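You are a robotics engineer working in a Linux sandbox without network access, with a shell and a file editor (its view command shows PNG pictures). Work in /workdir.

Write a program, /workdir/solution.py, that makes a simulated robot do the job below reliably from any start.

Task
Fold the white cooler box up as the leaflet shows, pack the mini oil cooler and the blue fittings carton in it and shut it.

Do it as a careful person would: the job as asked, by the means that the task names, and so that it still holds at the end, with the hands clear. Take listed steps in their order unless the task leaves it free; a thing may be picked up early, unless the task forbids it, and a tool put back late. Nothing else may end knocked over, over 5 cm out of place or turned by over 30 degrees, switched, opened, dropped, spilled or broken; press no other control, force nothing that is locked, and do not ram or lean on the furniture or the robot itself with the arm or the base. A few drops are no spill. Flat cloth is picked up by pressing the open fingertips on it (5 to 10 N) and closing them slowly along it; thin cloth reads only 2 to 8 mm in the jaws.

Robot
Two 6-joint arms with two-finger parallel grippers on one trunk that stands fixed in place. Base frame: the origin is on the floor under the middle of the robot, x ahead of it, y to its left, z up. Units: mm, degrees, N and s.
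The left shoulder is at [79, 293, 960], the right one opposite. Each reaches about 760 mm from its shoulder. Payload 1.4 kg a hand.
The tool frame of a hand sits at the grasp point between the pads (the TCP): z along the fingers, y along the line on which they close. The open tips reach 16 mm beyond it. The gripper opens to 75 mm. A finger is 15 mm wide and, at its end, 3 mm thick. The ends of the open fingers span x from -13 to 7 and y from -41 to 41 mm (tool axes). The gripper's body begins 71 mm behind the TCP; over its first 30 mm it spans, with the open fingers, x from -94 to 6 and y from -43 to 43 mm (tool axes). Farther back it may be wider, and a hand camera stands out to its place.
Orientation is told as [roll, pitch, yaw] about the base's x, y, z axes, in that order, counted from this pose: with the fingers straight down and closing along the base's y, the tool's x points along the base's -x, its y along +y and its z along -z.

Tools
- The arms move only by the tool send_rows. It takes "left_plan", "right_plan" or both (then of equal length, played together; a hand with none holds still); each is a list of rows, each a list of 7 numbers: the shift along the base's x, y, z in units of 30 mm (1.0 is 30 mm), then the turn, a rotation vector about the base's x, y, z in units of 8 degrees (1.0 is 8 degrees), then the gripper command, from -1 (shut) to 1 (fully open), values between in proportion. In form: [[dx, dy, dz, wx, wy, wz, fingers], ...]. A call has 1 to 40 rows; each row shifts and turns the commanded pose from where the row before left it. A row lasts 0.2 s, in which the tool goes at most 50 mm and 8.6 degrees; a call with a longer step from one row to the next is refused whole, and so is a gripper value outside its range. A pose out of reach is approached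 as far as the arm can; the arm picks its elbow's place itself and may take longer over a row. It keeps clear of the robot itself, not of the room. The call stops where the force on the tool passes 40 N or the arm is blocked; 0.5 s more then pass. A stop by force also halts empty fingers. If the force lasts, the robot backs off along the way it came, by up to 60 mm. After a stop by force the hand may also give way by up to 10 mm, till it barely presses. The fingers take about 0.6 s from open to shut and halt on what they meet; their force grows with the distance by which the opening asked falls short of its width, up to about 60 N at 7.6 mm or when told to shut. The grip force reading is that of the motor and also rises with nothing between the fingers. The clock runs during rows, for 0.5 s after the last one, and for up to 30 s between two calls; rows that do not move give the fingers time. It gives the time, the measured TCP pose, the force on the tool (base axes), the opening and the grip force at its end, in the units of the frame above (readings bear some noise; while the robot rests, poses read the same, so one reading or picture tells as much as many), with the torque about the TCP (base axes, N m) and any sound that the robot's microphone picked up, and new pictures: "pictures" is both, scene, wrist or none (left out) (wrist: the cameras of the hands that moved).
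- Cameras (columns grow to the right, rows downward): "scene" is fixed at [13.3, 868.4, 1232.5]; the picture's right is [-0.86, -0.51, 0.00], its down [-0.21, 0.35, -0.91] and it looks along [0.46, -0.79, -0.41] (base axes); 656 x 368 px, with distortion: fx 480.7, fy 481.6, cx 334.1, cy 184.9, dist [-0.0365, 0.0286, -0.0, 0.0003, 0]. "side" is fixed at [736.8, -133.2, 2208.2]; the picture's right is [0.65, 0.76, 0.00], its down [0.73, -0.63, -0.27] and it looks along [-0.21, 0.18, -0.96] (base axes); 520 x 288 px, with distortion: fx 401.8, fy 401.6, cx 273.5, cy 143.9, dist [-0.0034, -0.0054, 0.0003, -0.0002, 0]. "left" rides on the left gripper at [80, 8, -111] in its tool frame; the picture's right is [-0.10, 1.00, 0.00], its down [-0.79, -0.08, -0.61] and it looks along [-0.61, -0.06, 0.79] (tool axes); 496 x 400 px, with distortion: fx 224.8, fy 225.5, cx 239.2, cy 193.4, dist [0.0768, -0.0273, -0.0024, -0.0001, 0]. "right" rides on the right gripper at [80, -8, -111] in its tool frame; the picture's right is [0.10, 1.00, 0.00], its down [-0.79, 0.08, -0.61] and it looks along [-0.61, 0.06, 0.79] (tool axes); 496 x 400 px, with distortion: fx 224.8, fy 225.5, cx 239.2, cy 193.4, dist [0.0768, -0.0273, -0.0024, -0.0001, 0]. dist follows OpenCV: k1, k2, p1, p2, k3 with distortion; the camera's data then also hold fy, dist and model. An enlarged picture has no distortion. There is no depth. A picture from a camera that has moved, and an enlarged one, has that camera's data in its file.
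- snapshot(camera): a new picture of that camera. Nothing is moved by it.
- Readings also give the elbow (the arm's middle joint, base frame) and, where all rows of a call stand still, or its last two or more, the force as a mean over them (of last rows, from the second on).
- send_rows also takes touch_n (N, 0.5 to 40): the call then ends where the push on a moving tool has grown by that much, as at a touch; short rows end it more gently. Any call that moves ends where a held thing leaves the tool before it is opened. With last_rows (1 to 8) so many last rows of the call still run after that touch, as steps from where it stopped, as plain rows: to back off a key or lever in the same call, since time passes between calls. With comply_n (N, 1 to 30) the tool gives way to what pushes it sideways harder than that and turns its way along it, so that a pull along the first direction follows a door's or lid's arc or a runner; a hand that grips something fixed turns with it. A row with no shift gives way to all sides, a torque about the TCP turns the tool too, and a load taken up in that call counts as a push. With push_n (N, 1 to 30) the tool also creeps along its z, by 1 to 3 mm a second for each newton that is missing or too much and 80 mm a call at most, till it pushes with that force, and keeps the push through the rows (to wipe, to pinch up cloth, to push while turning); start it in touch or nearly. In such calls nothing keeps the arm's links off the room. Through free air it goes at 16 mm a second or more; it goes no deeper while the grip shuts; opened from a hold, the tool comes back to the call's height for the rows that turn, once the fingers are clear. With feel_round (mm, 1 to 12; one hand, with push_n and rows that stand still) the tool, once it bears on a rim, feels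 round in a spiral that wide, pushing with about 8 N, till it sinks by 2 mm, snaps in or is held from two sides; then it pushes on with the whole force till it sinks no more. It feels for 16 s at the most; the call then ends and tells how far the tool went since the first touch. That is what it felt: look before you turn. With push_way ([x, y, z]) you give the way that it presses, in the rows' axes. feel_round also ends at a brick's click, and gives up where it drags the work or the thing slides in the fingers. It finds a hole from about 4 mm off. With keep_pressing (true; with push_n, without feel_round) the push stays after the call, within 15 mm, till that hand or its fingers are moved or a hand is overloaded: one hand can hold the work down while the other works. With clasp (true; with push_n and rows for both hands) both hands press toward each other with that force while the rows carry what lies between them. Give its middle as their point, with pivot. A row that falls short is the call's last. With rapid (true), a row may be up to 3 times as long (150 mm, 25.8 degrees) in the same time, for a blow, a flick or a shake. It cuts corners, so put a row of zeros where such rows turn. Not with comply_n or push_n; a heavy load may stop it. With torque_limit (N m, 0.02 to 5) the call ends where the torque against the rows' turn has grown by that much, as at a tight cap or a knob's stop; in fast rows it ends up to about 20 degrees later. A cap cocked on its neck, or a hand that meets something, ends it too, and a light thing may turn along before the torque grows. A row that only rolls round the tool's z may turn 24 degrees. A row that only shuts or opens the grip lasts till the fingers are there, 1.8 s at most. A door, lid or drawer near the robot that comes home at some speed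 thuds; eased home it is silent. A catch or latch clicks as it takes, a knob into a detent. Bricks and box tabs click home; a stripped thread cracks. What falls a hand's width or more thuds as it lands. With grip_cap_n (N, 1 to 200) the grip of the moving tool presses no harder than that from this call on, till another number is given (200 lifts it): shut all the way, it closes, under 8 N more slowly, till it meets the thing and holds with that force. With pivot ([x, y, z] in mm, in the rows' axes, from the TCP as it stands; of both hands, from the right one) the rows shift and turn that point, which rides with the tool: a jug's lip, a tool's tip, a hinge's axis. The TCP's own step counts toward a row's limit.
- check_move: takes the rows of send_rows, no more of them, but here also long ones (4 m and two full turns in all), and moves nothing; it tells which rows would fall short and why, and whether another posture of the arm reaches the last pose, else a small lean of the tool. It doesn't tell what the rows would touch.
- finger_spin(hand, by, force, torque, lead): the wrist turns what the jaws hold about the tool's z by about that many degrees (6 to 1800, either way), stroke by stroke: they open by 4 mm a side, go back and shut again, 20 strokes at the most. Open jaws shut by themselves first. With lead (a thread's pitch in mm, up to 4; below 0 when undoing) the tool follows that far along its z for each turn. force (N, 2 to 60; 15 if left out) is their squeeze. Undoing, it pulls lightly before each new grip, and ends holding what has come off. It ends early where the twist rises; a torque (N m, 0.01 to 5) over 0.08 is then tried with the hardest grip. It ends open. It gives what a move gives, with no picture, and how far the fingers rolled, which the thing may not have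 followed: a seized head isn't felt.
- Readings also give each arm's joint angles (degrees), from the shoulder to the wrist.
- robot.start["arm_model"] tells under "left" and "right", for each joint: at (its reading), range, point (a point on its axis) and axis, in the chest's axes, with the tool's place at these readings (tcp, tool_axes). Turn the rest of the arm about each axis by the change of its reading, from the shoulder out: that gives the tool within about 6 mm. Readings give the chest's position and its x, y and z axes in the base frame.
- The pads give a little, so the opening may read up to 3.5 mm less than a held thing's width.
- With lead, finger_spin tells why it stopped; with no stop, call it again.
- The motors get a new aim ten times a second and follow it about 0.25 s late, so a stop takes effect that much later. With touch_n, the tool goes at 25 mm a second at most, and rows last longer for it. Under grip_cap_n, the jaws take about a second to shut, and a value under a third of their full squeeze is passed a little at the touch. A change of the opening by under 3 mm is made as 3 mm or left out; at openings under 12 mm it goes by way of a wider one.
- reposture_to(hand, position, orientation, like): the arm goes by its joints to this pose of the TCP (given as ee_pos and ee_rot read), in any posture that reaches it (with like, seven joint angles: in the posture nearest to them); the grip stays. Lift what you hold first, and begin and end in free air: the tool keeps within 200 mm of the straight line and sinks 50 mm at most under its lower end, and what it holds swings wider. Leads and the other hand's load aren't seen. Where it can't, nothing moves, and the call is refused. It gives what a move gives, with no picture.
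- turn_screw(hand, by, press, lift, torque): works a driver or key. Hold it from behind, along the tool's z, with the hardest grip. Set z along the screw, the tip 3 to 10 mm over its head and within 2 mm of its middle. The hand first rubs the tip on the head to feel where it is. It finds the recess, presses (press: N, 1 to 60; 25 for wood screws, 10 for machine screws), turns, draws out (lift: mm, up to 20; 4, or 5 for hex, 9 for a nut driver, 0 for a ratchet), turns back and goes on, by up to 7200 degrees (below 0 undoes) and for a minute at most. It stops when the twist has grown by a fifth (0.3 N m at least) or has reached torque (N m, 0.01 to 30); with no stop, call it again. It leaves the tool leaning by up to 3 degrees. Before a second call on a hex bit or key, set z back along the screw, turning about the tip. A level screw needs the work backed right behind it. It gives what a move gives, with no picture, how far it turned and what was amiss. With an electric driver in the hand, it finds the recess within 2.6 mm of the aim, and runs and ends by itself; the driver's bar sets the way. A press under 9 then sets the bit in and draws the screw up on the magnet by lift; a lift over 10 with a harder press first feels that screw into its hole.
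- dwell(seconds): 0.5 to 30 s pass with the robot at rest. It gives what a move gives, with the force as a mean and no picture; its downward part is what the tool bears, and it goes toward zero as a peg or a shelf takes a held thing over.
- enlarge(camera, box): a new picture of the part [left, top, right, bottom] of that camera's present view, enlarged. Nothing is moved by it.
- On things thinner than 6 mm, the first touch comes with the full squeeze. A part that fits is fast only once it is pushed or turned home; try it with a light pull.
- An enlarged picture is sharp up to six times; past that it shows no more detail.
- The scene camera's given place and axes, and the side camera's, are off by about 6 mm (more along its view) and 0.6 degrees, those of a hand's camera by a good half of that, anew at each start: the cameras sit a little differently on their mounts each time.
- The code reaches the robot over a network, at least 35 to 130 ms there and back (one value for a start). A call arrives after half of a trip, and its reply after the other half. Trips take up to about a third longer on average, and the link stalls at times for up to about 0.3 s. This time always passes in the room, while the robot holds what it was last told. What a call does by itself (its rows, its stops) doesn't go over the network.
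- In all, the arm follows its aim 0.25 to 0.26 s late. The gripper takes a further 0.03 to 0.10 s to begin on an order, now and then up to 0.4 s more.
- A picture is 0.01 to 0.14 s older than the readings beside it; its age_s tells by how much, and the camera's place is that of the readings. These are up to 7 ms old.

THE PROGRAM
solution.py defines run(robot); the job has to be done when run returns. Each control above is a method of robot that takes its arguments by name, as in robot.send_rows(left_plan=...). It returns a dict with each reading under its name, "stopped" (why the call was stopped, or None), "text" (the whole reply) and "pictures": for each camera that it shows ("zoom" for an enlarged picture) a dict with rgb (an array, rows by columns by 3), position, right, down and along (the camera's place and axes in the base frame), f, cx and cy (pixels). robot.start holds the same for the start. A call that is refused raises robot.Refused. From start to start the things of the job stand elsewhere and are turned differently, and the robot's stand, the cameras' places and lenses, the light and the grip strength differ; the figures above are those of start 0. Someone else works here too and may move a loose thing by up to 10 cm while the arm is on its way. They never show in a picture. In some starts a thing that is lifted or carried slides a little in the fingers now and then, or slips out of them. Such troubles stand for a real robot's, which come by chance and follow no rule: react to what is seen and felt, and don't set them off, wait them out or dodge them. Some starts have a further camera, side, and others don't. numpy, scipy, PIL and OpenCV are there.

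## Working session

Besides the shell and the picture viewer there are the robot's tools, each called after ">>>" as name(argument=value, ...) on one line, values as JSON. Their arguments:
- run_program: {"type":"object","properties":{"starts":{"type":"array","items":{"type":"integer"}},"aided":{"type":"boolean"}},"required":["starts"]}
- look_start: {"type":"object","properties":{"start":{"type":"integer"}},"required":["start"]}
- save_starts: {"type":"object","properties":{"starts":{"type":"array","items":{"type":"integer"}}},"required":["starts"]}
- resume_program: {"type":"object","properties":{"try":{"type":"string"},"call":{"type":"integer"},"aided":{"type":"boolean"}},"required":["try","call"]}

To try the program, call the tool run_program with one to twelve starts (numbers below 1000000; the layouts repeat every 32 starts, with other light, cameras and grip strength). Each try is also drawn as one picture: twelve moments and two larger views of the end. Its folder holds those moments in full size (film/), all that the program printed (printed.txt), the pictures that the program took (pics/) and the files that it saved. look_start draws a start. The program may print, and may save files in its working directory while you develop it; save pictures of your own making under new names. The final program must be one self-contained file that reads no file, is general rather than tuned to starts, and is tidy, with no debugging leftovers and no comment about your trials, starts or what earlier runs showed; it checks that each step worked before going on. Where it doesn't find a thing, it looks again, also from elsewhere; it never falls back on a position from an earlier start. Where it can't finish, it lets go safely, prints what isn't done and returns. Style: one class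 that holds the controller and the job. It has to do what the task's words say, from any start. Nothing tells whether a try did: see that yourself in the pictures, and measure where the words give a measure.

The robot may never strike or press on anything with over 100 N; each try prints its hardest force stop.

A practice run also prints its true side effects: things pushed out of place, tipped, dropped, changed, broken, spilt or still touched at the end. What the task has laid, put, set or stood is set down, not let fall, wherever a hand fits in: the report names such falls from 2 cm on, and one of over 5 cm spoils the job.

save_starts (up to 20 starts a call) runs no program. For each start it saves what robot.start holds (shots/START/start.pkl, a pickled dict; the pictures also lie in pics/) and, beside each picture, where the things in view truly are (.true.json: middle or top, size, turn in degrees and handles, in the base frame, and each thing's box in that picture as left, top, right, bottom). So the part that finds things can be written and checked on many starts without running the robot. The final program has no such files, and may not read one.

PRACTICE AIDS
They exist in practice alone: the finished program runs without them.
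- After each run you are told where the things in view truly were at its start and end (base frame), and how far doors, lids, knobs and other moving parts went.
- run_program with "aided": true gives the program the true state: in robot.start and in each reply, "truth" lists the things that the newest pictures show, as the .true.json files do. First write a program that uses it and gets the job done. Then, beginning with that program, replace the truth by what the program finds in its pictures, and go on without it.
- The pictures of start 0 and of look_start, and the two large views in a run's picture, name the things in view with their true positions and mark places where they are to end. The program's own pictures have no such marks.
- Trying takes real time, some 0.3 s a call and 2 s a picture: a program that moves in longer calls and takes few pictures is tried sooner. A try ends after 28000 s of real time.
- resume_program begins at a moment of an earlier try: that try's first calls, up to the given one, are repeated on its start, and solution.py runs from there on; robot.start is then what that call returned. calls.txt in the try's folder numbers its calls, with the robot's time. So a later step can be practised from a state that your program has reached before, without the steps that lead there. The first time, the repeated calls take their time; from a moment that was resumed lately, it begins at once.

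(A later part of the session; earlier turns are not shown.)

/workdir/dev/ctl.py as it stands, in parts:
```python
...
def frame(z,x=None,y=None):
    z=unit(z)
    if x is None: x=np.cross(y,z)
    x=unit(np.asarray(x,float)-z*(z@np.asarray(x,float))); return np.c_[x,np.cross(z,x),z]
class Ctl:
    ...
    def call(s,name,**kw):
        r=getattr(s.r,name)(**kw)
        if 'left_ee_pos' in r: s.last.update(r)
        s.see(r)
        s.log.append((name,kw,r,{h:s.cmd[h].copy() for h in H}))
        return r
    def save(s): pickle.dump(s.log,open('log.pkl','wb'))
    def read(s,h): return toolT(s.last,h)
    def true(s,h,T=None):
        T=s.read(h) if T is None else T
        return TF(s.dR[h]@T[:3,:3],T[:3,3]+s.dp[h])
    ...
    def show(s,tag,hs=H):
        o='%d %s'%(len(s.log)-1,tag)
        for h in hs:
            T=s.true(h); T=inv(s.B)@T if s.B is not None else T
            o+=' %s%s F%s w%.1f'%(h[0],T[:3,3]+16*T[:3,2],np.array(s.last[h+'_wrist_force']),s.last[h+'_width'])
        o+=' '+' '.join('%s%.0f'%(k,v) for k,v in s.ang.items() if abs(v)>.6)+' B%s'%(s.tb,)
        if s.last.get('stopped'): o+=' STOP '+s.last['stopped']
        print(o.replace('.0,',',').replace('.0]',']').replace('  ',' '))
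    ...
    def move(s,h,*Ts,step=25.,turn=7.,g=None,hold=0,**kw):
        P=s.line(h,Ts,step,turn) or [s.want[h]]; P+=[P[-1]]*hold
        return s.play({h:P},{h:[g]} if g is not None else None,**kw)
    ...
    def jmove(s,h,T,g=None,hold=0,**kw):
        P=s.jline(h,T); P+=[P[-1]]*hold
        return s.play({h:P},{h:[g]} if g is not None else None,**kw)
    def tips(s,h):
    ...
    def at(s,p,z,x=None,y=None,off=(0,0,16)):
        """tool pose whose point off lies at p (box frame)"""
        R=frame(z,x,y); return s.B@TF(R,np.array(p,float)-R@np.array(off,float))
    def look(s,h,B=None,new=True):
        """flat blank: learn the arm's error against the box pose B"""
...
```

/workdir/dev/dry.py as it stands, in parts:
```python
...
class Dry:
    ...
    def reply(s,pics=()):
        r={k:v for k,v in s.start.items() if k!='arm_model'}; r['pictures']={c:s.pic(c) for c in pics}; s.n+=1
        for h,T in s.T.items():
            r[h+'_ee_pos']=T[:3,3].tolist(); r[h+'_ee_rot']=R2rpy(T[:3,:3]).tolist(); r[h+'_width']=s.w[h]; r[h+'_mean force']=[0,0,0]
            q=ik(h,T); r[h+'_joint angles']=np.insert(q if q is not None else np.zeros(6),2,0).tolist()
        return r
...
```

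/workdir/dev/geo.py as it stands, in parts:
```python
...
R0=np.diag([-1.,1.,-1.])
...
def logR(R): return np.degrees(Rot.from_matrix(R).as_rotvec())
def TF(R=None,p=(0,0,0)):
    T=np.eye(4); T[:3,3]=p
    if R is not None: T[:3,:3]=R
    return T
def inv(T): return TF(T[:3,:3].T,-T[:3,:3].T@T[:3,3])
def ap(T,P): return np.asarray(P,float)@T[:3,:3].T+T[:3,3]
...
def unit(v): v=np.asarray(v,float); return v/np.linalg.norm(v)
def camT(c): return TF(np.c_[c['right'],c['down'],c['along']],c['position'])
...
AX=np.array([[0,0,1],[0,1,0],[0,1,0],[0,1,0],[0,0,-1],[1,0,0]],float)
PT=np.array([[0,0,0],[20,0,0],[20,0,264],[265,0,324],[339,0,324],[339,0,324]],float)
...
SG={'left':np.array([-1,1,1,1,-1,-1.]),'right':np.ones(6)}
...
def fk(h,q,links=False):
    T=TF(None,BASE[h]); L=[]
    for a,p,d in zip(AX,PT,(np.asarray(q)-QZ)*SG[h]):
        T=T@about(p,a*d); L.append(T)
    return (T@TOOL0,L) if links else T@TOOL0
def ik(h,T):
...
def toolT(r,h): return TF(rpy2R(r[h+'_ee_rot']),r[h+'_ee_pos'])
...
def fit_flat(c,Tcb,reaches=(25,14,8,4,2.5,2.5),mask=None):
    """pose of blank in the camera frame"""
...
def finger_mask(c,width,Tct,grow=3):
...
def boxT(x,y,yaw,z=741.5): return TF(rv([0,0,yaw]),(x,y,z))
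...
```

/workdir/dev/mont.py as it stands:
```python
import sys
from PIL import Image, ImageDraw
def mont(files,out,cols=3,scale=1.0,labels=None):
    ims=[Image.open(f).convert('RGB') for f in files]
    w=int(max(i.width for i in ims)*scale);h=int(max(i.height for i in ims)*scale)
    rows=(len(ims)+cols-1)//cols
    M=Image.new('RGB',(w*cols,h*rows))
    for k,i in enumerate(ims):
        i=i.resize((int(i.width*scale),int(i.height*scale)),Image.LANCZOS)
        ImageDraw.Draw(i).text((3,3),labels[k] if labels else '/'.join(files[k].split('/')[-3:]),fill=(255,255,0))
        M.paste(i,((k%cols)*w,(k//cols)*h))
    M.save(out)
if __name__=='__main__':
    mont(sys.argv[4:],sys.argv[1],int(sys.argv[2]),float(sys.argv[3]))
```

>>> run_program(starts=[10], aided=true)

```text
start 10: the program ran to its end; ended at 29 s after 40 calls; force stops 0; side effects: parcel is still touched; picture: runs/008_start10/film.png
truly, at the start (base frame, mm): white cooler box middle [433.0, -16.0, 741.0], turned -72.0 degrees; mini oil cooler middle [583.0, -263.0, 753.0], turned 40.0 degrees; white cooler box inside top [435.0, -15.0, 743.0], turned -72.0 degrees; blue fittings carton middle [413.0, -254.0, 753.0], turned 122.0 degrees; folded blue t-shirt middle [482.0, 516.0, 769.0], turned -89.0 degrees; folded blue t-shirt middle [490.0, 507.0, 749.0], turned -91.0 degrees; white cooler box right front ear middle [377.0, -154.0, 741.0], turned to -0.0 degrees (shut 90.0, open 0.0); white cooler box inner wall middle [295.0, -61.0, 741.0], turned to 0.0 degrees (shut 90.0, open 0.0); white cooler box wall top middle [319.0, -53.0, 741.0], turned to -0.0 degrees (shut 90.0, open 0.0); white cooler box right side middle [469.0, -124.0, 741.0], turned to 0.0 degrees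 (shut 90.0, open 0.0); white cooler box front wall middle [344.0, -45.0, 741.0], turned to -0.0 degrees (shut 90.0, open 0.0); white cooler box left side middle [397.0, 93.0, 741.0], turned to 0.0 degrees (shut 90.0, open 0.0); white cooler box left back ear middle [486.0, 122.0, 741.0], turned to 0.0 degrees (shut 90.0, open 0.0); white cooler box left front ear middle [306.0, 62.0, 741.0], turned to -0.0 degrees (shut 90.0, open 0.0); white cooler box right back ear middle [558.0, -94.0, 741.0], turned to 0.0 degrees (shut 90.0, open 0.0); white cooler box left lid wing middle [577.0, 142.0, 741.0], turned to 0.0 degrees (shut 90.0, open 0.0)
truly, at the end (base frame, mm): white cooler box middle [433.0, -16.0, 741.0], turned -72.0 degrees; mini oil cooler middle [583.0, -263.0, 753.0], turned 40.0 degrees; white cooler box inside top [435.0, -15.0, 743.0], turned -72.0 degrees; blue fittings carton middle [413.0, -254.0, 753.0], turned 122.0 degrees; white cooler box right side middle [469.0, -124.0, 741.0], turned to -0.0 degrees (shut 90.0, open 0.0); white cooler box left side middle [397.0, 93.0, 741.0], turned to 0.0 degrees (shut 90.0, open 0.0); white cooler box right back ear middle [558.0, -95.0, 742.0], turned to 0.2 degrees (shut 90.0, open 0.0); white cooler box front wall middle [344.0, -45.0, 741.0], turned to 0.0 degrees (shut 90.0, open 0.0); white cooler box left front ear middle [306.0, 62.0, 742.0], turned to 0.0 degrees (shut 90.0, open 0.0); white cooler box back wall middle [523.0, 14.0, 741.0], turned to 0.0 degrees (shut 90.0, open 0.0); white cooler box right front ear middle [377.0, -154.0, 742.0], turned to 0.1 degrees (shut 90.0, open 0.0); white cooler box left back ear middle [486.0, 122.0, 742.0], turned to 0.0 degrees (shut 90.0,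 open 0.0); white cooler box wall top middle [319.0, -54.0, 742.0], turned to -0.0 degrees (shut 90.0, open 0.0); white cooler box inner wall middle [295.0, -62.0, 742.0], turned to -0.0 degrees (shut 90.0, open 0.0); white cooler box right lid wing middle [643.0, -56.0, 742.0], turned to -0.0 degrees (shut 90.0, open 0.0); white cooler box lid middle [607.0, 42.0, 742.0], turned to -0.0 degrees (shut 90.0, open 0.0)
truly, parts that move: white cooler box right front ear turns from 90 (shut) to 0 (open) degrees: -0 at the start, -0 to 0.1 on the way, 0.1 at the end; white cooler box inner wall turns from 90 (shut) to 0 (open) degrees: 0 at the start, 0 to 0 on the way, -0 at the end; white cooler box wall top turns from 90 (shut) to 0 (open) degrees: -0 at the start, -0 to -0 on the way, -0 at the end; white cooler box right side turns from 90 (shut) to 0 (open) degrees: 0 at the start, -0.1 to 0 on the way, -0 at the end; white cooler box front wall turns from 90 (shut) to 0 (open) degrees: -0 at the start, -0 to -0 on the way, 0 at the end; white cooler box left side turns from 90 (shut) to 0 (open) degrees: 0 at the start, 0 to 0 on the way, 0 at the end; white cooler box left back ear turns from 90 (shut) to 0 (open) degrees: 0 at the start, 0 to 0 on the way, 0 at the end; white cooler box left front ear turns from 90 (shut) to 0 (open) degrees: -0 at the start, -0 to -0 on the way, 0 at the end
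1 l[-44.6 -9.  69.5] F[-0.2 1.  0. ] w75.0 B([433, -16, 741], -72, 0)
   tips left [ 4.   1.7 -1.7] [-0.  -0.2  0.   0.2]
   look left 106 0.13 [-0.8  0.9  4.5] [-0.3 -1.3  1.5]
6 l[-41.9 -6.5 26.8] F[-0.9 -0.2 0.5] w0.0 B([433, -16, 741], -72, 0)
   look left 138 0.09 [-1.   2.5  2.3] [-1.  -1.5  1.7]
8 r[109.8 -1.2 66.6] F[-4.1 0.  0.5] w75.0 B([433, -16, 741], -72, 0)
   tips right [ 18.1  -8.6 -21.3] [-0.8  8.9  0.8 -9.2]
   look right 184 0.12 [-14.4 -19.8  11.9] [-0.2 -1.5 -0.6]
13 r[145.2 -1.1 20.6] F[-1.6 0.7 0.5] w0.0 B([433, -16, 741], -72, 0)
   look right 119 0.14 [-13.3 -20.   14.4] [-0.7 -1.5 -0.4]
15 Lz10 l[-45.3 -9.8  7.8] F[-2.4 1.3 0.9] w0.0 B([433, -16, 741], -72, 0)
16 Lz5 l[-43.6 -8.8  5. ] F[-0.4 0.7 0.1] w0.0 B([433, -16, 741], -72, 0)
17 Lz2 l[-43.1 -9.3  2.1] F[ 0. -0.1 1.2] w0.0 B([433, -16, 741], -72, 0)
18 Lz0 l[-43.1 -9.2  1.9] F[0.9 0.8 3.1] w0.0 B([433, -16, 741], -72, 0)
19 Lz-3 l[-43.2 -9.2  1.6] F[0.4 0.8 4. ] w0.0 B([433, -16, 741], -72, 0)
20 Lz-6 l[-43.1 -8.9  1.3] F[-0.5 1.6 5.4] w0.0 B([433, -16, 741], -72, 0)
21 Rz8 r[146.1  0.2 17.4] F[-1.9 -1.1 3.3] w0.0 B([433, -16, 741], -72, 0)
22 Rz3 r[145.  0.1 16.8] F[-3.7 -2.  6.3] w0.0 B([433, -16, 741], -72, 0)
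23 Rz0 r[145.2  0.1 17. ] F[-1.4 -0.9 7.1] w0.0 B([433, -16, 741], -72, 0)
24 Rz-2 r[145.7  0.1 16.7] F[-1. -1.  6.3] w0.0 B([433, -16, 741], -72, 0)
25 Rz-4 r[145.2  0.1 16.7] F[ 1.5 -1.5 7.3] w0.0 B([433, -16, 741], -72, 0)
   look right 111 0.13 [-14.2 -21.2  15. ] [-0.7 -1.3 -0.5]
27 x141 r[143.9 -0.9 18. ] F[ 2.3 -3.4 6.1] w0.0 B([433, -16, 741], -72, 0)
28 x138 r[143.6 -0.8 18. ] F[ 1.9 -3.1 6.9] w0.0 B([433, -16, 741], -72, 0)
29 x135 r[143.2 -1.1 18. ] F[ 2.5 -3.5 6.4] w0.0 B([433, -16, 741], -72, 0)
30 x132 r[142.5 -0.8 17.9] F[ 1.4 -3.9 6.7] w0.0 B([433, -16, 741], -72, 0)
32 a5 r[142.9 -0.8 18.3] F[ 2.4 -3.1 4.9] w0.0 B([433, -16, 741], -72, 0)
33 a10 r[140.3 -0.7 18.9] F[ 1.9 -2.2 3. ] w0.0 B([433, -16, 741], -72, 0)
34 a15 r[137.3 -1.3 18.8] F[ 0.2 -1.7 1.2] w0.0 B([433, -16, 741], -72, 0)
35 a20 r[128.4 -2.4 18.9] F[-3.1 -0.5 0.5] w0.0 B([433, -16, 741], -72, 0)
36 a30 r[127.4 -3.  19.4] F[ 0.6 -0.3 -0.6] w0.0 B([433, -16, 741], -72, 0)
37 a40 r[122.2 -5.4 20.8] F[ 2.7 1.5 -0.9] w0.0 B([433, -16, 741], -72, 0)
38 a50 r[116.9 -5.8 23.7] F[ 1.1 0.5 -0.2] w0.0 B([433, -16, 741], -72, 0)
39 a60 r[111.1 -4.6 28.3] F[ 1.1 0.2 -1.1] w0.0 B([433, -16, 741], -72, 0)
40 back r[149.3 -1.  30.7] F[-3.8 -1.1 -0.8] w0.0 B([433, -16, 741], -72, 0)
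```

```bash
cd /workdir; cat >> dev/ctl.py <<'EOF'
def dn(a,d=(1,0,0)): # fingers lean by a degrees toward d
    return unit(d)*np.sin(np.radians(a))+[0,0,-np.cos(np.radians(a))]
def cs(a): return np.cos(np.radians(a)),np.sin(np.radians(a))
def prep(d):
    for h,sg in(('right',1),('left',-1)):
        o='left' if h=='right' else 'right'
        d.jmove(h,d.at((sg*60,0,60),dn(25,(-sg,0,0)),x=(0,-1,0)),g=75); d.tips(h); d.look(h)
        d.jmove(h,d.at((sg*170,0,90),dn(25,(-sg,0,0)),x=(0,-1,0)))
EOF
cat > solution.py <<'EOF'
import sys; sys.path.insert(0,'/workdir/dev')
from ctl import *
def run(robot):
    d=Ctl(robot)
    try:
        d.B=boxT(433.4,-15.8,-71.7); prep(d)
        L=lambda z:d.at((-45,-10,z),dn(25),x=(0,-1,0))
        d.move('left',L(25),g=0,hold=3); d.look('left')
        R=lambda x,z,a=25:d.at((x,0,z),dn(a,(-1,0,0)),x=(0,-1,0))
        d.move('right',R(146,20),g=0,hold=3); d.look('right')
        d.move('left',L(-18),step=10,tag='L')
        for z in(3,-3): d.move('right',R(146,z),tag='Rz%d'%z)
        for x in(139,135,131,128): d.move('right',R(x,-3),tag='x%d'%x)
        d.call('enlarge',camera='right',box=[180,110,320,220])
        for a in (5,10,15,20,30,40,50,60):
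            r=37; d.move('right',R(91.5+r*np.cos(np.radians(a)),-3+r*np.sin(np.radians(a))),tag='a%d'%a,pictures='both' if a in(20,60) else None)
        d.move('right',R(150,30),tag='back')
    finally: d.save()
EOF
python3 dev/dry.py 10 | grep -v '^[0-9]'|grep -v look
```

```text
dry ok 27 calls
```

>>> run_program(starts=[10], aided=true)

```text
start 10: the program ran to its end; ended at 27 s after 33 calls; force stops 0; side effects: parcel is still touched; picture: runs/009_start10/film.png
truly, at the start (base frame, mm): white cooler box middle [433.0, -16.0, 741.0], turned -72.0 degrees; mini oil cooler middle [583.0, -263.0, 753.0], turned 40.0 degrees; white cooler box inside top [435.0, -15.0, 743.0], turned -72.0 degrees; blue fittings carton middle [413.0, -254.0, 753.0], turned 122.0 degrees; folded blue t-shirt middle [482.0, 516.0, 769.0], turned -89.0 degrees; folded blue t-shirt middle [490.0, 507.0, 749.0], turned -91.0 degrees; white cooler box right front ear middle [377.0, -154.0, 741.0], turned to -0.0 degrees (shut 90.0, open 0.0); white cooler box inner wall middle [295.0, -61.0, 741.0], turned to 0.0 degrees (shut 90.0, open 0.0); white cooler box wall top middle [319.0, -53.0, 741.0], turned to -0.0 degrees (shut 90.0, open 0.0); white cooler box right side middle [469.0, -124.0, 741.0], turned to 0.0 degrees (shut 90.0, open 0.0); white cooler box front wall middle [344.0, -45.0, 741.0], turned to -0.0 degrees (shut 90.0, open 0.0); white cooler box left side middle [397.0, 93.0, 741.0], turned to 0.0 degrees (shut 90.0, open 0.0); white cooler box left back ear middle [486.0, 122.0, 741.0], turned to 0.0 degrees (shut 90.0, open 0.0); white cooler box left front ear middle [306.0, 62.0, 741.0], turned to -0.0 degrees (shut 90.0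, open 0.0); white cooler box right back ear middle [558.0, -94.0, 741.0], turned to 0.0 degrees (shut 90.0, open 0.0); white cooler box left lid wing middle [577.0, 142.0, 741.0], turned to 0.0 degrees (shut 90.0, open 0.0)
truly, at the end (base frame, mm): white cooler box middle [435.0, -20.0, 741.0], turned -72.0 degrees; mini oil cooler middle [583.0, -263.0, 753.0], turned 40.0 degrees; white cooler box inside top [437.0, -19.0, 743.0], turned -72.0 degrees; blue fittings carton middle [413.0, -254.0, 753.0], turned 122.0 degrees; white cooler box right side middle [471.0, -128.0, 741.0], turned to 0.0 degrees (shut 90.0, open 0.0); white cooler box left side middle [400.0, 89.0, 742.0], turned to 0.1 degrees (shut 90.0, open 0.0); white cooler box front wall middle [346.0, -49.0, 742.0], turned to 0.0 degrees (shut 90.0, open 0.0); white cooler box right back ear middle [560.0, -99.0, 742.0], turned to 0.1 degrees (shut 90.0, open 0.0); white cooler box left front ear middle [308.0, 59.0, 742.0], turned to 0.0 degrees (shut 90.0, open 0.0); white cooler box right front ear middle [379.0, -158.0, 742.0], turned to 0.0 degrees (shut 90.0, open 0.0); white cooler box back wall middle [525.0, 10.0, 741.0], turned to 0.0 degrees (shut 90.0, open 0.0); white cooler box left back ear middle [489.0, 118.0, 742.0], turned to 0.1 degrees (shut 90.0, open 0.0); white cooler box wall top middle [321.0, -57.0, 742.0], turned to -0.0 degrees (shut 90.0, open 0.0); white cooler box inner wall middle [297.0, -65.0, 742.0], turned to -0.0 degrees (shut 90.0, open 0.0); white cooler box right lid wing middle [645.0, -61.0, 742.0], turned to -0.0 degrees (shut 90.0, open 0.0); white cooler box lid middle [610.0, 37.0, 742.0], turned to -0.0 degrees (shut 90.0, open 0.0)
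truly, parts that move: white cooler box right front ear turns from 90 (shut) to 0 (open) degrees: -0 at the start, -0 to -0 on the way, 0 at the end; white cooler box inner wall turns from 90 (shut) to 0 (open) degrees: 0 at the start, 0 to 0 on the way, -0 at the end; white cooler box wall top turns from 90 (shut) to 0 (open) degrees: -0 at the start, -0 to -0 on the way, -0 at the end; white cooler box right side turns from 90 (shut) to 0 (open) degrees: 0 at the start, 0 to 0 on the way, 0 at the end; white cooler box front wall turns from 90 (shut) to 0 (open) degrees: -0 at the start, -0 to -0 on the way, 0 at the end; white cooler box left side turns from 90 (shut) to 0 (open) degrees: 0 at the start, 0 to 0.1 on the way, 0.1 at the end; white cooler box left back ear turns from 90 (shut) to 0 (open) degrees: 0 at the start, 0 to 0.1 on the way, 0.1 at the end; white cooler box left front ear turns from 90 (shut) to 0 (open) degrees: -0 at the start, -0 to -0 on the way, 0 at the end
1 r[59.1 -2.2 59.9] F[-2.5 -0.8 -0.1] w75.0 B([433, -16, 741], -72, 0)
   tips right [-0.9 -1.7 -4.8] [-0.   0.1  0.  -0.1]
   look right 108 0.14 [-0.6 -1.7  0.7] [-0.4 -1.4 -0.8]
6 r[169.3 -5.9 87.5] F[-5.1 0.1 0.2] w75.0 B([433, -16, 741], -72, 0)
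7 l[-62.8 -1.6 57.9] F[-1.1 -0.1 -0.8] w75.0 B([433, -16, 741], -72, 0)
   tips left [ 4.4  1.6 -1.6] [-0.  -0.2  0.   0.1]
   look left 102 0.10 [-1.2  1.5  4.5] [-0.3 -1.3  1.5]
12 l[-173.7  0.4  89.2] F[ 1. -0.6 -1. ] w75.0 B([433, -16, 741], -72, 0)
13 l[-43.7 -10.1 25.8] F[0.5 0.5 0.8] w0.0 B([433, -16, 741], -72, 0)
   look left 132 0.09 [-0.5  2.1  3.2] [-0.8 -1.5  1.5]
15 r[147.2 -1.7 19. ] F[-0.1 -0.2 0.4] w0.0 B([433, -16, 741], -72, 0)
   look right 122 0.11 [ 0. -3.  1.] [-0.4 -1.7 -0.8]
17 L l[-41.3 -9.8  1.4] F[-3.  3.5 9.8] w0.0 B([435, -19, 741], -72, 0)
18 Rz3 r[147.6 -3.2  1.3] F[ 0.7 -1.9 3.6] w0.0 B([435, -19, 741], -72, 0)
19 Rz-3 r[147.6 -3.  1.2] F[-2.5 -1.1 3.8] w0.0 B([435, -19, 741], -72, 0)
20 x139 r[142.9 -2.3  2.1] F[-0.1 -2.1 0.1] w0.0 B([435, -19, 741], -72, 0)
21 x135 r[142.5 -1.8  2. ] F[ 0.8 -2.5 2.2] w0.0 B([435, -19, 741], -72, 0)
22 x131 r[142.4 -1.7  1.9] F[ 2.5 -2.2 1.5] w0.0 B([435, -19, 741], -72, 0)
23 x128 r[142.1 -1.7  1.6] F[ 2.3 -3.  3. ] w0.0 B([435, -19, 741], -72, 0)
25 a5 r[142.  -1.9  2.3] F[ 2.1 -2.9 0.2] w0.0 B([435, -19, 741], -72, 0)
26 a10 r[142.  -2.5  2.4] F[ 0.8 -3.6 0.5] w0.0 B([435, -19, 741], -72, 0)
27 a15 r[142.1 -2.6  2.7] F[ 1.5 -3.4 -0.5] w0.0 B([435, -19, 741], -72, 0)
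28 a20 r[142.  -1.3  3.3] F[ 1. -2.8 -1.5] w0.0 B([435, -19, 741], -72, 0)
29 a30 r[123.8 -0.9 13.4] F[ 1.9 -0.1 -0.4] w0.0 B([435, -20, 741], -72, 0)
30 a40 r[120.5 -3.2 17.3] F[ 2.1 -0.5 0.1] w0.0 B([435, -20, 741], -72, 0)
31 a50 r[116.9 -3.2 21.2] F[ 2.5 0.1 -0.9] w0.0 B([435, -20, 741], -72, 0)
32 a60 r[110.1 -3.  25.4] F[ 1.  0.5 -0.3] w0.0 B([435, -20, 741], -72, 0)
33 back r[152.2  0.8 32.2] F[-0.6 -0.7 0. ] w0.0 B([435, -20, 741], -72, 0)
```

```bash
cd /workdir/runs/009_start10/pics; python3 ../../../dev/mont.py /workdir/dev/m1.png 3 1 $(ls *zoom.png | tail -1) $(ls *right.png | tail -2 | head -1)  $(ls *scene.png | tail -2 | head -1)
```

```text
(no output)
```

View /workdir/dev/m1.png

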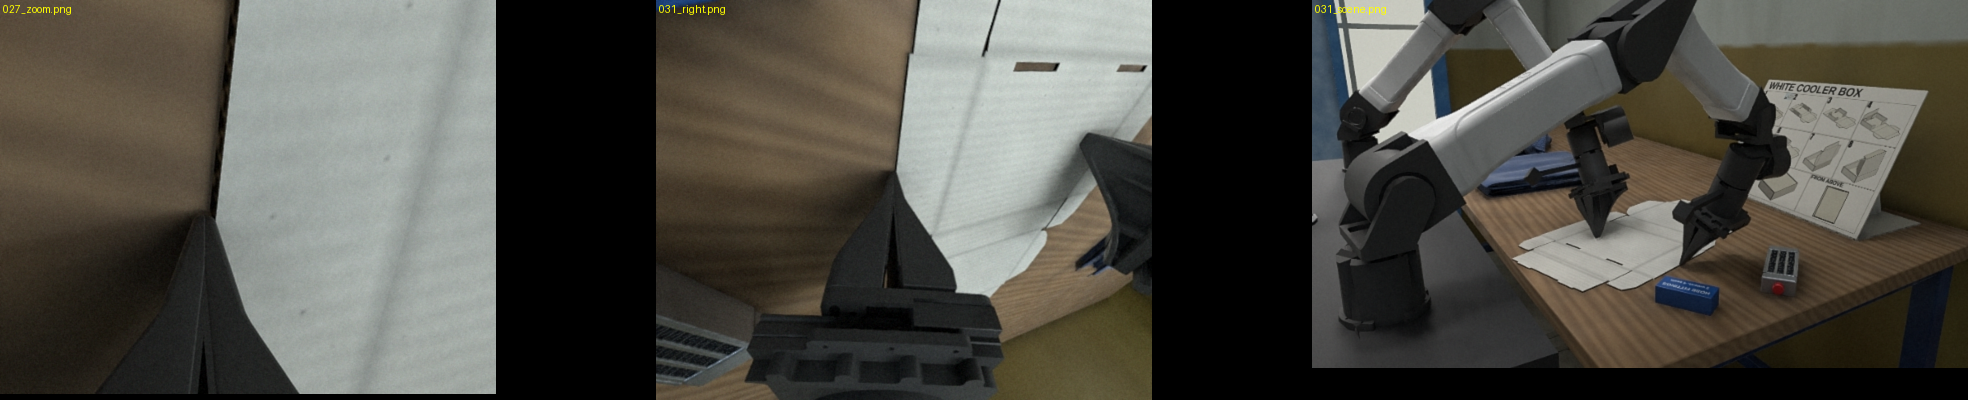

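```bash
cd /workdir; cat >> dev/ctl.py <<'EOF'
def rebox(d,h):
    """flat blank moved: re-find it in the plane"""
    c=d.call('snapshot',camera=h)['pictures'][h]; Tct=d.mount.get(h,inv(camT(c))@d.read(h))
    Tcb,ng,e,_=fit_flat(c,Tct@inv(d.true(h))@d.B,mask=finger_mask(c,d.last[h+'_width'],Tct))
    if ng>40:
        B=d.true(h)@inv(Tct)@Tcb; d.B=boxT(B[0,3],B[1,3],np.degrees(np.arctan2(B[1,0],B[0,0])))
        T=d.B@inv(Tcb)@Tct; Rd=d.read(h); d.dR[h]=T[:3,:3]@Rd[:3,:3].T; d.dp[h]=T[:3,3]-Rd[:3,3]
    print('   rebox',h,ng,'%.2f'%e,d.dp[h],logR(d.dR[h]),d.B[:2,3])
EOF
cat > solution.py <<'EOF'
import sys; sys.path.insert(0,'/workdir/dev')
from ctl import *
def run(robot):
    d=Ctl(robot)
    try:
        d.quiet=True
        d.B=boxT(433.4,-15.8,-71.7); prep(d)
        L=lambda z:d.at((-65,-10,z),dn(25),x=(0,-1,0))
        d.move('left',L(15),g=0,hold=3); d.look('left')
        d.move('left',L(-40),step=10); d.show('L',['left'])
        V={'pad6':(lambda x,z:d.at((x,0,z),dn(6,(-1,0,0)),x=(0,-1,0),off=(0,-37.5,16)),75),
           'pad30':(lambda x,z:d.at((x,0,z),dn(30,(-1,0,0)),x=(0,-1,0),off=(0,-37.5,16)),75),
           'pad55':(lambda x,z:d.at((x,0,z+2),dn(55,(-1,0,0)),x=(0,-1,0),off=(0,-37.5,16)),75),
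           'shut0':(lambda x,z:d.at((x+3,0,z),dn(0,(-1,0,0)),x=(0,-1,0)),0)}
        for n,(R,g) in V.items():
            d.move('right',R(150,25),g=g); d.move('right',R(146,12),hold=1); rebox(d,'right')
            d.move('right',R(143,-8),step=10); d.show(n+' down',['right'])
            d.move('right',R(120,-8),step=6); d.show(n+' in',['right'])
            for z in(-2,3,7,11,16,22):
                d.move('right',R(120,z),step=2); d.show(n+' z%d'%z,['right'])
            if d.ang['RS']>10: break
        d.call('snapshot',camera='right')
        for x,z in((110,28),(100,30),(120,30),(90,30),(120,30),(75,30),(120,30),(60,25),(120,25)):
            d.move('right',R(x,z),step=6); d.show('x%d'%x,['right'])
        d.call('snapshot',camera='right');d.call('snapshot',camera='scene')
    finally: d.save()
EOF
python3 dev/dry.py 10 | grep -v '^[0-9]'|grep -v 'look\|rebox'; python3 -c "
import sys; sys.path.insert(0,'dev')
from ctl import *
print(frame(dn(6,(-1,0,0)),x=(0,-1,0)))"
```

```text
### call 32 right margin 0.3 [  3.6  79.6  33.1  87.7  37.  -24.5] [ 477.  -151.3  805.5]
dry ok 65 calls
[[ 0.  -1.  -0.1]
 [-1.   0.   0. ]
 [ 0.   0.1 -1. ]]
```

```bash
cd /workdir; sed -i 's/dn(55,(-1,0,0))/dn(50,(-1,0,0))/' solution.py; python3 dev/dry.py 10 | grep -v '^[0-9]'|grep -v 'look\|rebox'
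```

```text
dry ok 65 calls
```

>>> run_program(starts=[10], aided=true)

```text
start 10: the program ran to its end; ended at 77 s after 71 calls; force stops 0; side effects: parcel is still touched; picture: runs/010_start10/film.png
truly, at the start (base frame, mm): white cooler box middle [433.0, -16.0, 741.0], turned -72.0 degrees; mini oil cooler middle [583.0, -263.0, 753.0], turned 40.0 degrees; white cooler box inside top [435.0, -15.0, 743.0], turned -72.0 degrees; blue fittings carton middle [413.0, -254.0, 753.0], turned 122.0 degrees; folded blue t-shirt middle [482.0, 516.0, 769.0], turned -89.0 degrees; folded blue t-shirt middle [490.0, 507.0, 749.0], turned -91.0 degrees; white cooler box right front ear middle [377.0, -154.0, 741.0], turned to -0.0 degrees (shut 90.0, open 0.0); white cooler box inner wall middle [295.0, -61.0, 741.0], turned to 0.0 degrees (shut 90.0, open 0.0); white cooler box wall top middle [319.0, -53.0, 741.0], turned to -0.0 degrees (shut 90.0, open 0.0); white cooler box right side middle [469.0, -124.0, 741.0], turned to 0.0 degrees (shut 90.0, open 0.0); white cooler box front wall middle [344.0, -45.0, 741.0], turned to -0.0 degrees (shut 90.0, open 0.0); white cooler box left side middle [397.0, 93.0, 741.0], turned to 0.0 degrees (shut 90.0, open 0.0); white cooler box left back ear middle [486.0, 122.0, 741.0], turned to 0.0 degrees (shut 90.0, open 0.0); white cooler box left front ear middle [306.0, 62.0, 741.0], turned to -0.0 degrees (shut 90.0, open 0.0); white cooler box right back ear middle [558.0, -94.0, 741.0], turned to 0.0 degrees (shut 90.0, open 0.0); white cooler box left lid wing middle [577.0, 142.0, 741.0], turned to 0.0 degrees (shut 90.0, open 0.0)
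truly, at the end (base frame, mm): white cooler box middle [444.0, -35.0, 741.0], turned -73.0 degrees; mini oil cooler middle [583.0, -263.0, 753.0], turned 40.0 degrees; white cooler box inside top [446.0, -35.0, 743.0], turned -73.0 degrees; blue fittings carton middle [413.0, -254.0, 753.0], turned 122.0 degrees; white cooler box right side middle [478.0, -144.0, 742.0], turned to 0.7 degrees (shut 90.0, open 0.0); white cooler box left side middle [411.0, 74.0, 742.0], turned to 0.3 degrees (shut 90.0, open 0.0); white cooler box left front ear middle [318.0, 46.0, 742.0], turned to 0.0 degrees (shut 90.0, open 0.0); white cooler box right back ear middle [567.0, -117.0, 742.0], turned to 0.3 degrees (shut 90.0, open 0.0); white cooler box right front ear middle [385.0, -172.0, 742.0], turned to 0.1 degrees (shut 90.0, open 0.0); white cooler box left back ear middle [500.0, 101.0, 742.0], turned to 0.2 degrees (shut 90.0, open 0.0); white cooler box front wall middle [354.0, -63.0, 742.0], turned to 0.0 degrees (shut 90.0, open 0.0); white cooler box back wall middle [534.0, -8.0, 741.0], turned to 0.1 degrees (shut 90.0, open 0.0); white cooler box wall top middle [329.0, -70.0, 742.0], turned to -0.0 degrees (shut 90.0, open 0.0); white cooler box inner wall middle [305.0, -78.0, 742.0], turned to -0.0 degrees (shut 90.0, open 0.0); white cooler box right lid wing middle [652.0, -80.0, 742.0], turned to 0.0 degrees (shut 90.0, open 0.0); white cooler box left lid wing middle [592.0, 119.0, 742.0], turned to 0.0 degrees (shut 90.0, open 0.0)
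truly, parts that move: white cooler box right front ear turns from 90 (shut) to 0 (open) degrees: -0 at the start, -0 to 0.1 on the way, 0.1 at the end; white cooler box inner wall turns from 90 (shut) to 0 (open) degrees: 0 at the start, 0 to 0 on the way, -0 at the end; white cooler box wall top turns from 90 (shut) to 0 (open) degrees: -0 at the start, -0 to -0 on the way, -0 at the end; white cooler box right side turns from 90 (shut) to 0 (open) degrees: 0 at the start, -0.1 to 5.8 on the way, 0.7 at the end; white cooler box front wall turns from 90 (shut) to 0 (open) degrees: -0 at the start, -0 to -0 on the way, 0 at the end; white cooler box left side turns from 90 (shut) to 0 (open) degrees: 0 at the start, 0 to 0.3 on the way, 0.3 at the end; white cooler box left back ear turns from 90 (shut) to 0 (open) degrees: 0 at the start, 0 to 0.2 on the way, 0.2 at the end; white cooler box left front ear turns from 90 (shut) to 0 (open) degrees: -0 at the start, -0 to -0 on the way, 0 at the end
3, 0)
34 pad30 z7 r[90.  0.5 24.9] F[-0.7 -0.2 -1.2] w75.0 B([443, -33, 741], -73, 0)
35 pad30 z11 r[89.1 -0.3 26.3] F[ 1.2 -0.1 -0.1] w75.0 B([443, -33, 741], -73, 0)
36 pad30 z16 r[89.3 -1.3 31.5] F[ 0.2 -0.5 0.2] w75.0 B([443, -33, 741], -73, 0)
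37 pad30 z22 r[88.1 -0.2 37.6] F[ 0.9 -0.1 -0.5] w75.0 B([443, -33, 741], -73, 0)
   rebox right 143 0.12 [-0.8 -1.5 -1.9] [-0.5 -1.7 -0.7] [444.3 -31.2]
41 pad55 down r[118.1  2.3 29.9] F[ 0.4 -2.3 2.2] w75.0 B([443, -33, 741], -73, 0)
42 pad55 in r[111.4  5.1 30. ] F[ 3.9 -3.9 2.6] w75.0 B([443, -33, 741], -73, 0)
43 pad55 z-2 r[111.  3.1 30.8] F[ 4.6 -5.  1.2] w75.0 B([443, -33, 741], -73, 0)
44 pad55 z3 r[111.1  2.9 30.9] F[ 2.8 -3.8 1.2] w75.0 B([443, -33, 741], -73, 0)
45 pad55 z7 r[110.4  2.9 32.3] F[ 3.2 -3.  0.1] w75.0 B([443, -33, 741], -73, 0)
46 pad55 z11 r[95. -0.5 37.1] F[ 1.6 0.1 -0.4] w75.0 B([443, -34, 741], -73, 0)
47 pad55 z16 r[94.2 -1.7 45.3] F[-1.7 -0.3 -0.9] w75.0 B([443, -34, 741], -73, 0)
48 pad55 z22 r[94.8 -0.2 50.9] F[-0.9 -0.7 -0.3] w75.0 B([443, -34, 741], -73, 0)
   rebox right 72 0.11 [-0.9 -1.4  4.4] [-0.6 -2.1 -0.7] [443.6 -34.9]
52 shut0 down r[144.9 -1.  2.8] F[-4.1 -0.4 7.8] w0.0 B([443, -34, 741], -73, 0)
53 shut0 in r[142.1 -0.8  3.3] F[-3.1 -4.6 4.4] w0.0 B([444, -34, 741], -73, 0)
54 shut0 z-2 r[137.2  0.1  5.3] F[-0.2 -3.2 0.1] w0.0 RS1 B([444, -34, 741], -73, 0)
55 shut0 z3 r[137.2 -0.2  5.6] F[ 0.7 -4.4 -0.4] w0.0 RS1 B([444, -34, 741], -73, 0)
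56 shut0 z7 r[137.7 -0.5  6. ] F[ 0. -3.2 -1.9] w0.0 RS1 B([444, -34, 741], -73, 0)
57 shut0 z11 r[137.2 -0.7  6.8] F[ 1. -3.2 -1.1] w0.0 RS2 B([444, -34, 741], -73, 0)
58 shut0 z16 r[137.2 -0.9  9.9] F[ 0.6 -3. -1.2] w0.0 RS6 B([444, -34, 741], -73, 0)
59 shut0 z22 r[125.9  0.9 20.1] F[ 0. -0.2 -0.3] w0.0 RS1 B([444, -34, 741], -73, 0)
61 x110 r[115.1 -0.1 24.2] F[-1.1 -0.8 0. ] w0.0 RS1 B([444, -34, 741], -73, 0)
62 x100 r[105.  1.3 27.8] F[ 0.8 0.1 -1.4] w0.0 RS1 B([444, -34, 741], -73, 0)
63 x120 r[123.2 -0.9 26.9] F[ 3.8 3. -0.9] w0.0 RS1 B([444, -34, 741], -73, 0)
64 x90 r[93.5 0.5 30.6] F[-0.9 -0.5 -0.4] w0.0 RS1 B([444, -35, 741], -73, 0)
65 x120 r[123.7  0.4 27.1] F[0.9 0.7 0. ] w0.0 RS1 B([444, -35, 741], -73, 0)
66 x75 r[78.7 1.3 30.7] F[-2.1 -1.2 0. ] w0.0 RS1 B([444, -35, 741], -73, 0)
67 x120 r[123.2  0.8 27. ] F[ 0. -0.3 0.2] w0.0 RS1 B([444, -35, 741], -73, 0)
68 x60 r[64.3 2.2 25.3] F[-2.6 -0.9 0.3] w0.0 RS1 B([444, -35, 741], -73, 0)
69 x120 r[123.7 -0.9 23. ] F[2.1 0.6 0.2] w0.0 RS1 B([444, -35, 741], -73, 0)
```

```bash
cd /workdir; head -28 runs/010_start10/printed.txt | tail -24; cd runs/010_start10;  python3 ../../dev/mont.py /workdir/dev/m1.png 4 0.7 $(ls film/*.png | sed -n '4,11p')
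```

```text
   look left 128 0.10 [-0.8  1.7  5.3] [-0.2 -1.3  1.5]
15 L l[-46.9 -4.5  1.9] F[-3.5 6.7 18. ] w0.0 B([442, -31, 741], -73, 0)
   rebox right 65 0.27 [-0.3 -1.7  2.3] [-0.3 -0.9 -0.8] [442.6 -33.1]
19 pad6 down r[94.6 -4.  8.1] F[-2.8 2.5 9.2] w74.6 B([442, -32, 741], -73, 0)
20 pad6 in r[89.5 -3.  7.6] F[-3.8 -2.5 5. ] w75.0 B([442, -32, 741], -73, 0)
21 pad6 z-2 r[84.8 0.3 8.6] F[ 2.7 -0.3 1.1] w75.0 B([442, -32, 741], -73, 0)
22 pad6 z3 r[84.7 0.1 9. ] F[ 1.  0.9 -0.9] w75.0 B([442, -32, 741], -73, 0)
23 pad6 z7 r[85.1 -0.1 9.5] F[ 2.2 0.2 -0.8] w75.0 B([442, -32, 741], -73, 0)
24 pad6 z11 r[84.9 -0.2 12.2] F[-1.6 -1.4 0. ] w75.0 B([442, -32, 741], -73, 0)
25 pad6 z16 r[85.1 -0.6 17.5] F[-1.4 0.  0.1] w75.0 B([442, -32, 741], -73, 0)
26 pad6 z22 r[84.9 -0.8 21.9] F[ 0.3 -0.1 0.3] w75.0 B([443, -32, 741], -73, 0)
   rebox right 123 0.17 [-0.8 -1.7  0.1] [-0.3 -1.7 -0.8] [442.  -31.8]
30 pad30 down r[111.5 -3.2 20.1] F[-2.4 -2.1 3.5] w75.0 B([443, -33, 741], -73, 0)
31 pad30 in r[104.5 -1.  19.3] F[ 0.5 -3.9 3.6] w75.0 B([443, -33, 741], -73, 0)
32 pad30 z-2 r[103.  -1.1 19.7] F[ 3. -3.1 0.2] w75.0 B([443, -33, 741], -73, 0)
33 pad30 z3 r[102.9 -1.1 20.1] F[ 1.7 -3.6 -1.1] w75.0 B([443, -33, 741], -73, 0)
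34 pad30 z7 r[90.  0.5 24.9] F[-0.7 -0.2 -1.2] w75.0 B([443, -33, 741], -73, 0)
35 pad30 z11 r[89.1 -0.3 26.3] F[ 1.2 -0.1 -0.1] w75.0 B([443, -33, 741], -73, 0)
36 pad30 z16 r[89.3 -1.3 31.5] F[ 0.2 -0.5 0.2] w75.0 B([443, -33, 741], -73, 0)
37 pad30 z22 r[88.1 -0.2 37.6] F[ 0.9 -0.1 -0.5] w75.0 B([443, -33, 741], -73, 0)
   rebox right 143 0.12 [-0.8 -1.5 -1.9] [-0.5 -1.7 -0.7] [444.3 -31.2]
41 pad55 down r[118.1  2.3 29.9] F[ 0.4 -2.3 2.2] w75.0 B([443, -33, 741], -73, 0)
42 pad55 in r[111.4  5.1 30. ] F[ 3.9 -3.9 2.6] w75.0 B([443, -33, 741], -73, 0)
43 pad55 z-2 r[111.  3.1 30.8] F[ 4.6 -5.  1.2] w75.0 B([443, -33, 741], -73, 0)
```

View /workdir/dev/m1.png

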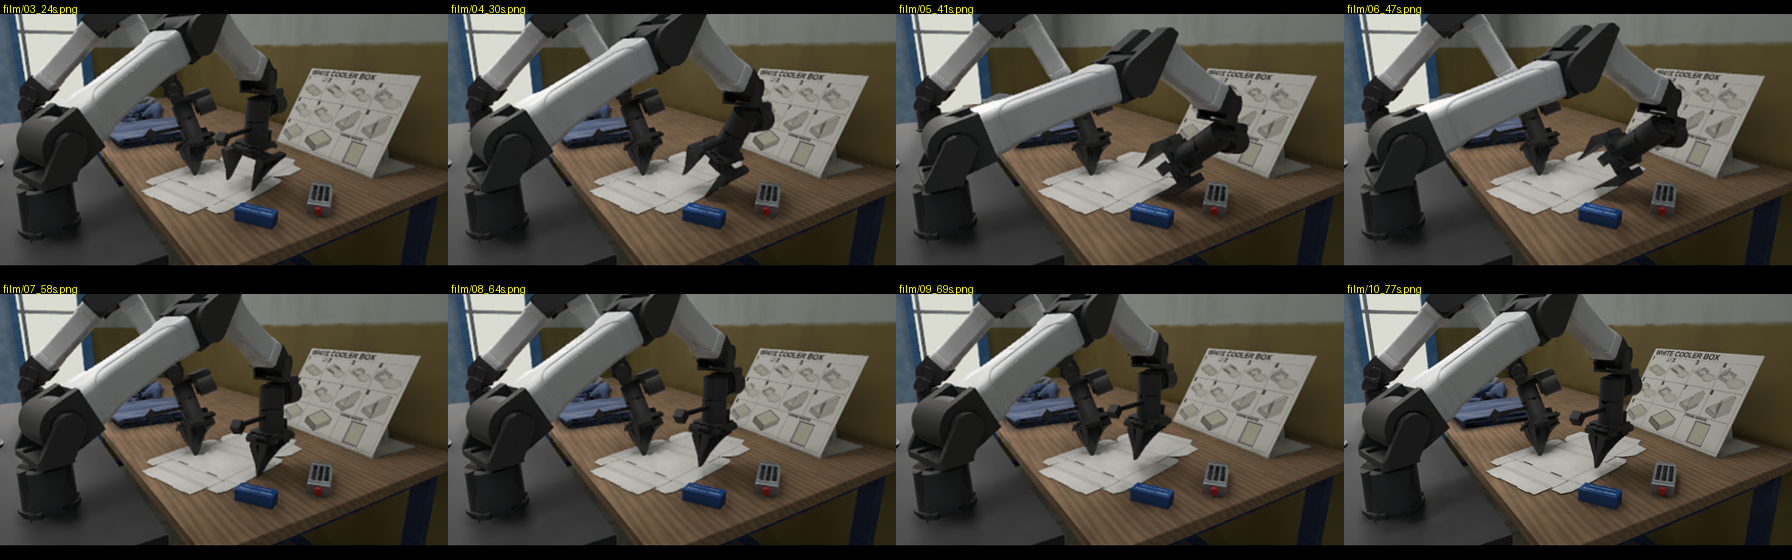

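```bash
cd /workdir; cat >> dev/geo.py <<'EOF'
def jac(h,q,point=(0,0,0)):
    T,L=fk(h,q,True); P=ap(T,point); J=np.zeros((6,6))
    for j in range(6):
        a=L[j][:3,:3]@AX[j]*SG[h][j]; J[:3,j]=np.cross(a,P-ap(L[j],PT[j]))/1000; J[3:,j]=a
    return J
def grav(h,q):
    T,L=fk(h,q,True); tau=np.zeros(6)
    for i,p,m in [(1,[20,0,130],1.4),(2,[140,0,324],1.0),(3,[320,0,340],.45),(4,[370,0,324],.4),(5,[410,0,324],.6)]:
        P=ap(L[i],p)
        for j in range(i+1):
            a=L[j][:3,:3]@AX[j]*SG[h][j]; d=P-ap(L[j],PT[j]); tau[j]+=-9.81*m*(d[1]*a[0]-d[0]*a[1])/1000
    return tau
EOF
cat > dev/t5.py <<'EOF'
import sys; sys.path.insert(0,'dev')
from geo import *
import pickle
np.set_printoptions(precision=2,suppress=True,linewidth=200)
for runs in (['007_start10'],['009_start10','010_start10']):
  E=[];Tq=[]
  for run in runs:
    L=pickle.load(open('runs/'+run+'/log.pkl','rb'))
    for n,k,r,cmd in L[1:]:
        for h in('left','right'):
            if 'left_ee_pos' in r and (h+'_plan' in k or n=='snapshot'):
                q=ik(h,toolT(r,h)); qc=ik(h,cmd[h])
                if qc is None or q is None: continue
                E.append(q-qc); Tq.append(jac(h,q).T@np.r_[r[h+'_wrist_force'],r[h+'_moment']])
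  E=np.array(E);Tq=np.array(Tq)
  for j in range(6):
    a=np.polyfit(np.radians(E[:,j]),Tq[:,j],1); print(runs[0],j,a,'res',np.std(Tq[:,j]-np.polyval(a,np.radians(E[:,j]))).round(3),'range',E[:,j].min().round(1),E[:,j].max().round(1))
EOF
python3 dev/t5.py
```

```text
007_start10 0 [4.72 0.03] res 0.286 range -0.6 0.6
007_start10 1 [-0.66  0.11] res 0.319 range -2.0 1.4
007_start10 2 [26.35  0.07] res 0.458 range -1.1 1.5
007_start10 3 [-3.63  0.11] res 0.348 range -1.1 1.4
007_start10 4 [ 0.31 -0.02] res 0.113 range -0.8 0.7
007_start10 5 [2.26 0.01] res 0.052 range -0.9 0.8
009_start10 0 [64.85  0.09] res 0.334 range -1.9 1.4
009_start10 1 [22.2  -0.38] res 0.882 range -5.1 2.1
009_start10 2 [ 8.91 -0.14] res 0.531 range -1.9 6.6
009_start10 3 [6.97 0.02] res 0.449 range -3.9 3.4
009_start10 4 [12.87 -0.03] res 0.127 range -5.4 3.0
009_start10 5 [6.14 0.  ] res 0.053 range -1.4 1.0
```

```bash
cd /workdir; cat > solution.py <<'EOF'
import sys; sys.path.insert(0,'/workdir/dev')
from ctl import *
def run(robot):
    d=Ctl(robot)
    try:
        d.quiet=True; h='left'
        P=lambda z,x=420,y=250:TF(R0,(x,y,740+16+z))
        def rep(tag):
            q=ik(h,d.read(h)); e=q-ik(h,d.cmd[h]); F=d.last.get(h+'_mean force',d.last[h+'_wrist_force'])
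            print(tag,d.read(h)[:3,3]-d.cmd[h][:3,3],'e',e,'F',np.array(F),'tau',(jac(h,q).T@np.r_[F,d.last[h+'_moment']]).round(2).tolist(),d.last['stopped'] or '')
        def ref(tag):
            d.move(h,P(60),P(30),comp=0,step=10,hold=3); rep(tag)
        d.jmove(h,P(60),g=0); ref('ref'); ref('ref')
        for z in(-10,-17,-24,-40):
            d.move(h,P(z),comp=0,step=10,hold=3); rep('press%d'%z)
            d.move(h,comp=0,hold=3); rep('  hold')
            ref('  ref')
        d.move(h,P(-40),P(30),comp=0,step=10); ref('samecall')
        d.move(h,P(-30),comp=0,step=10,hold=3); rep('press')
        d.move('right',comp=0,hold=3); rep(' other')
        ref(' ref')
        d.move(h,P(-30),comp=0,step=5,touch_n=3); rep('touch'); d.move(h,comp=0,hold=3); rep('  hold'); ref(' ref')
        for k in range(2):
            d.move(h,P(90),P(30),comp=1,step=10,hold=3); rep('comp dn'); print(d.read(h)[:3,3]-d.want[h][:3,3])
            d.move(h,P(10),P(30),comp=1,step=10,hold=3); rep('comp up'); print(d.read(h)[:3,3]-d.want[h][:3,3])
            d.move(h,P(10),P(30),comp=0,step=10,hold=3); rep('nocomp up')
    finally: d.save()
EOF
python3 dev/dry.py 10 | tail -1
```

```text
dry ok 29 calls
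```

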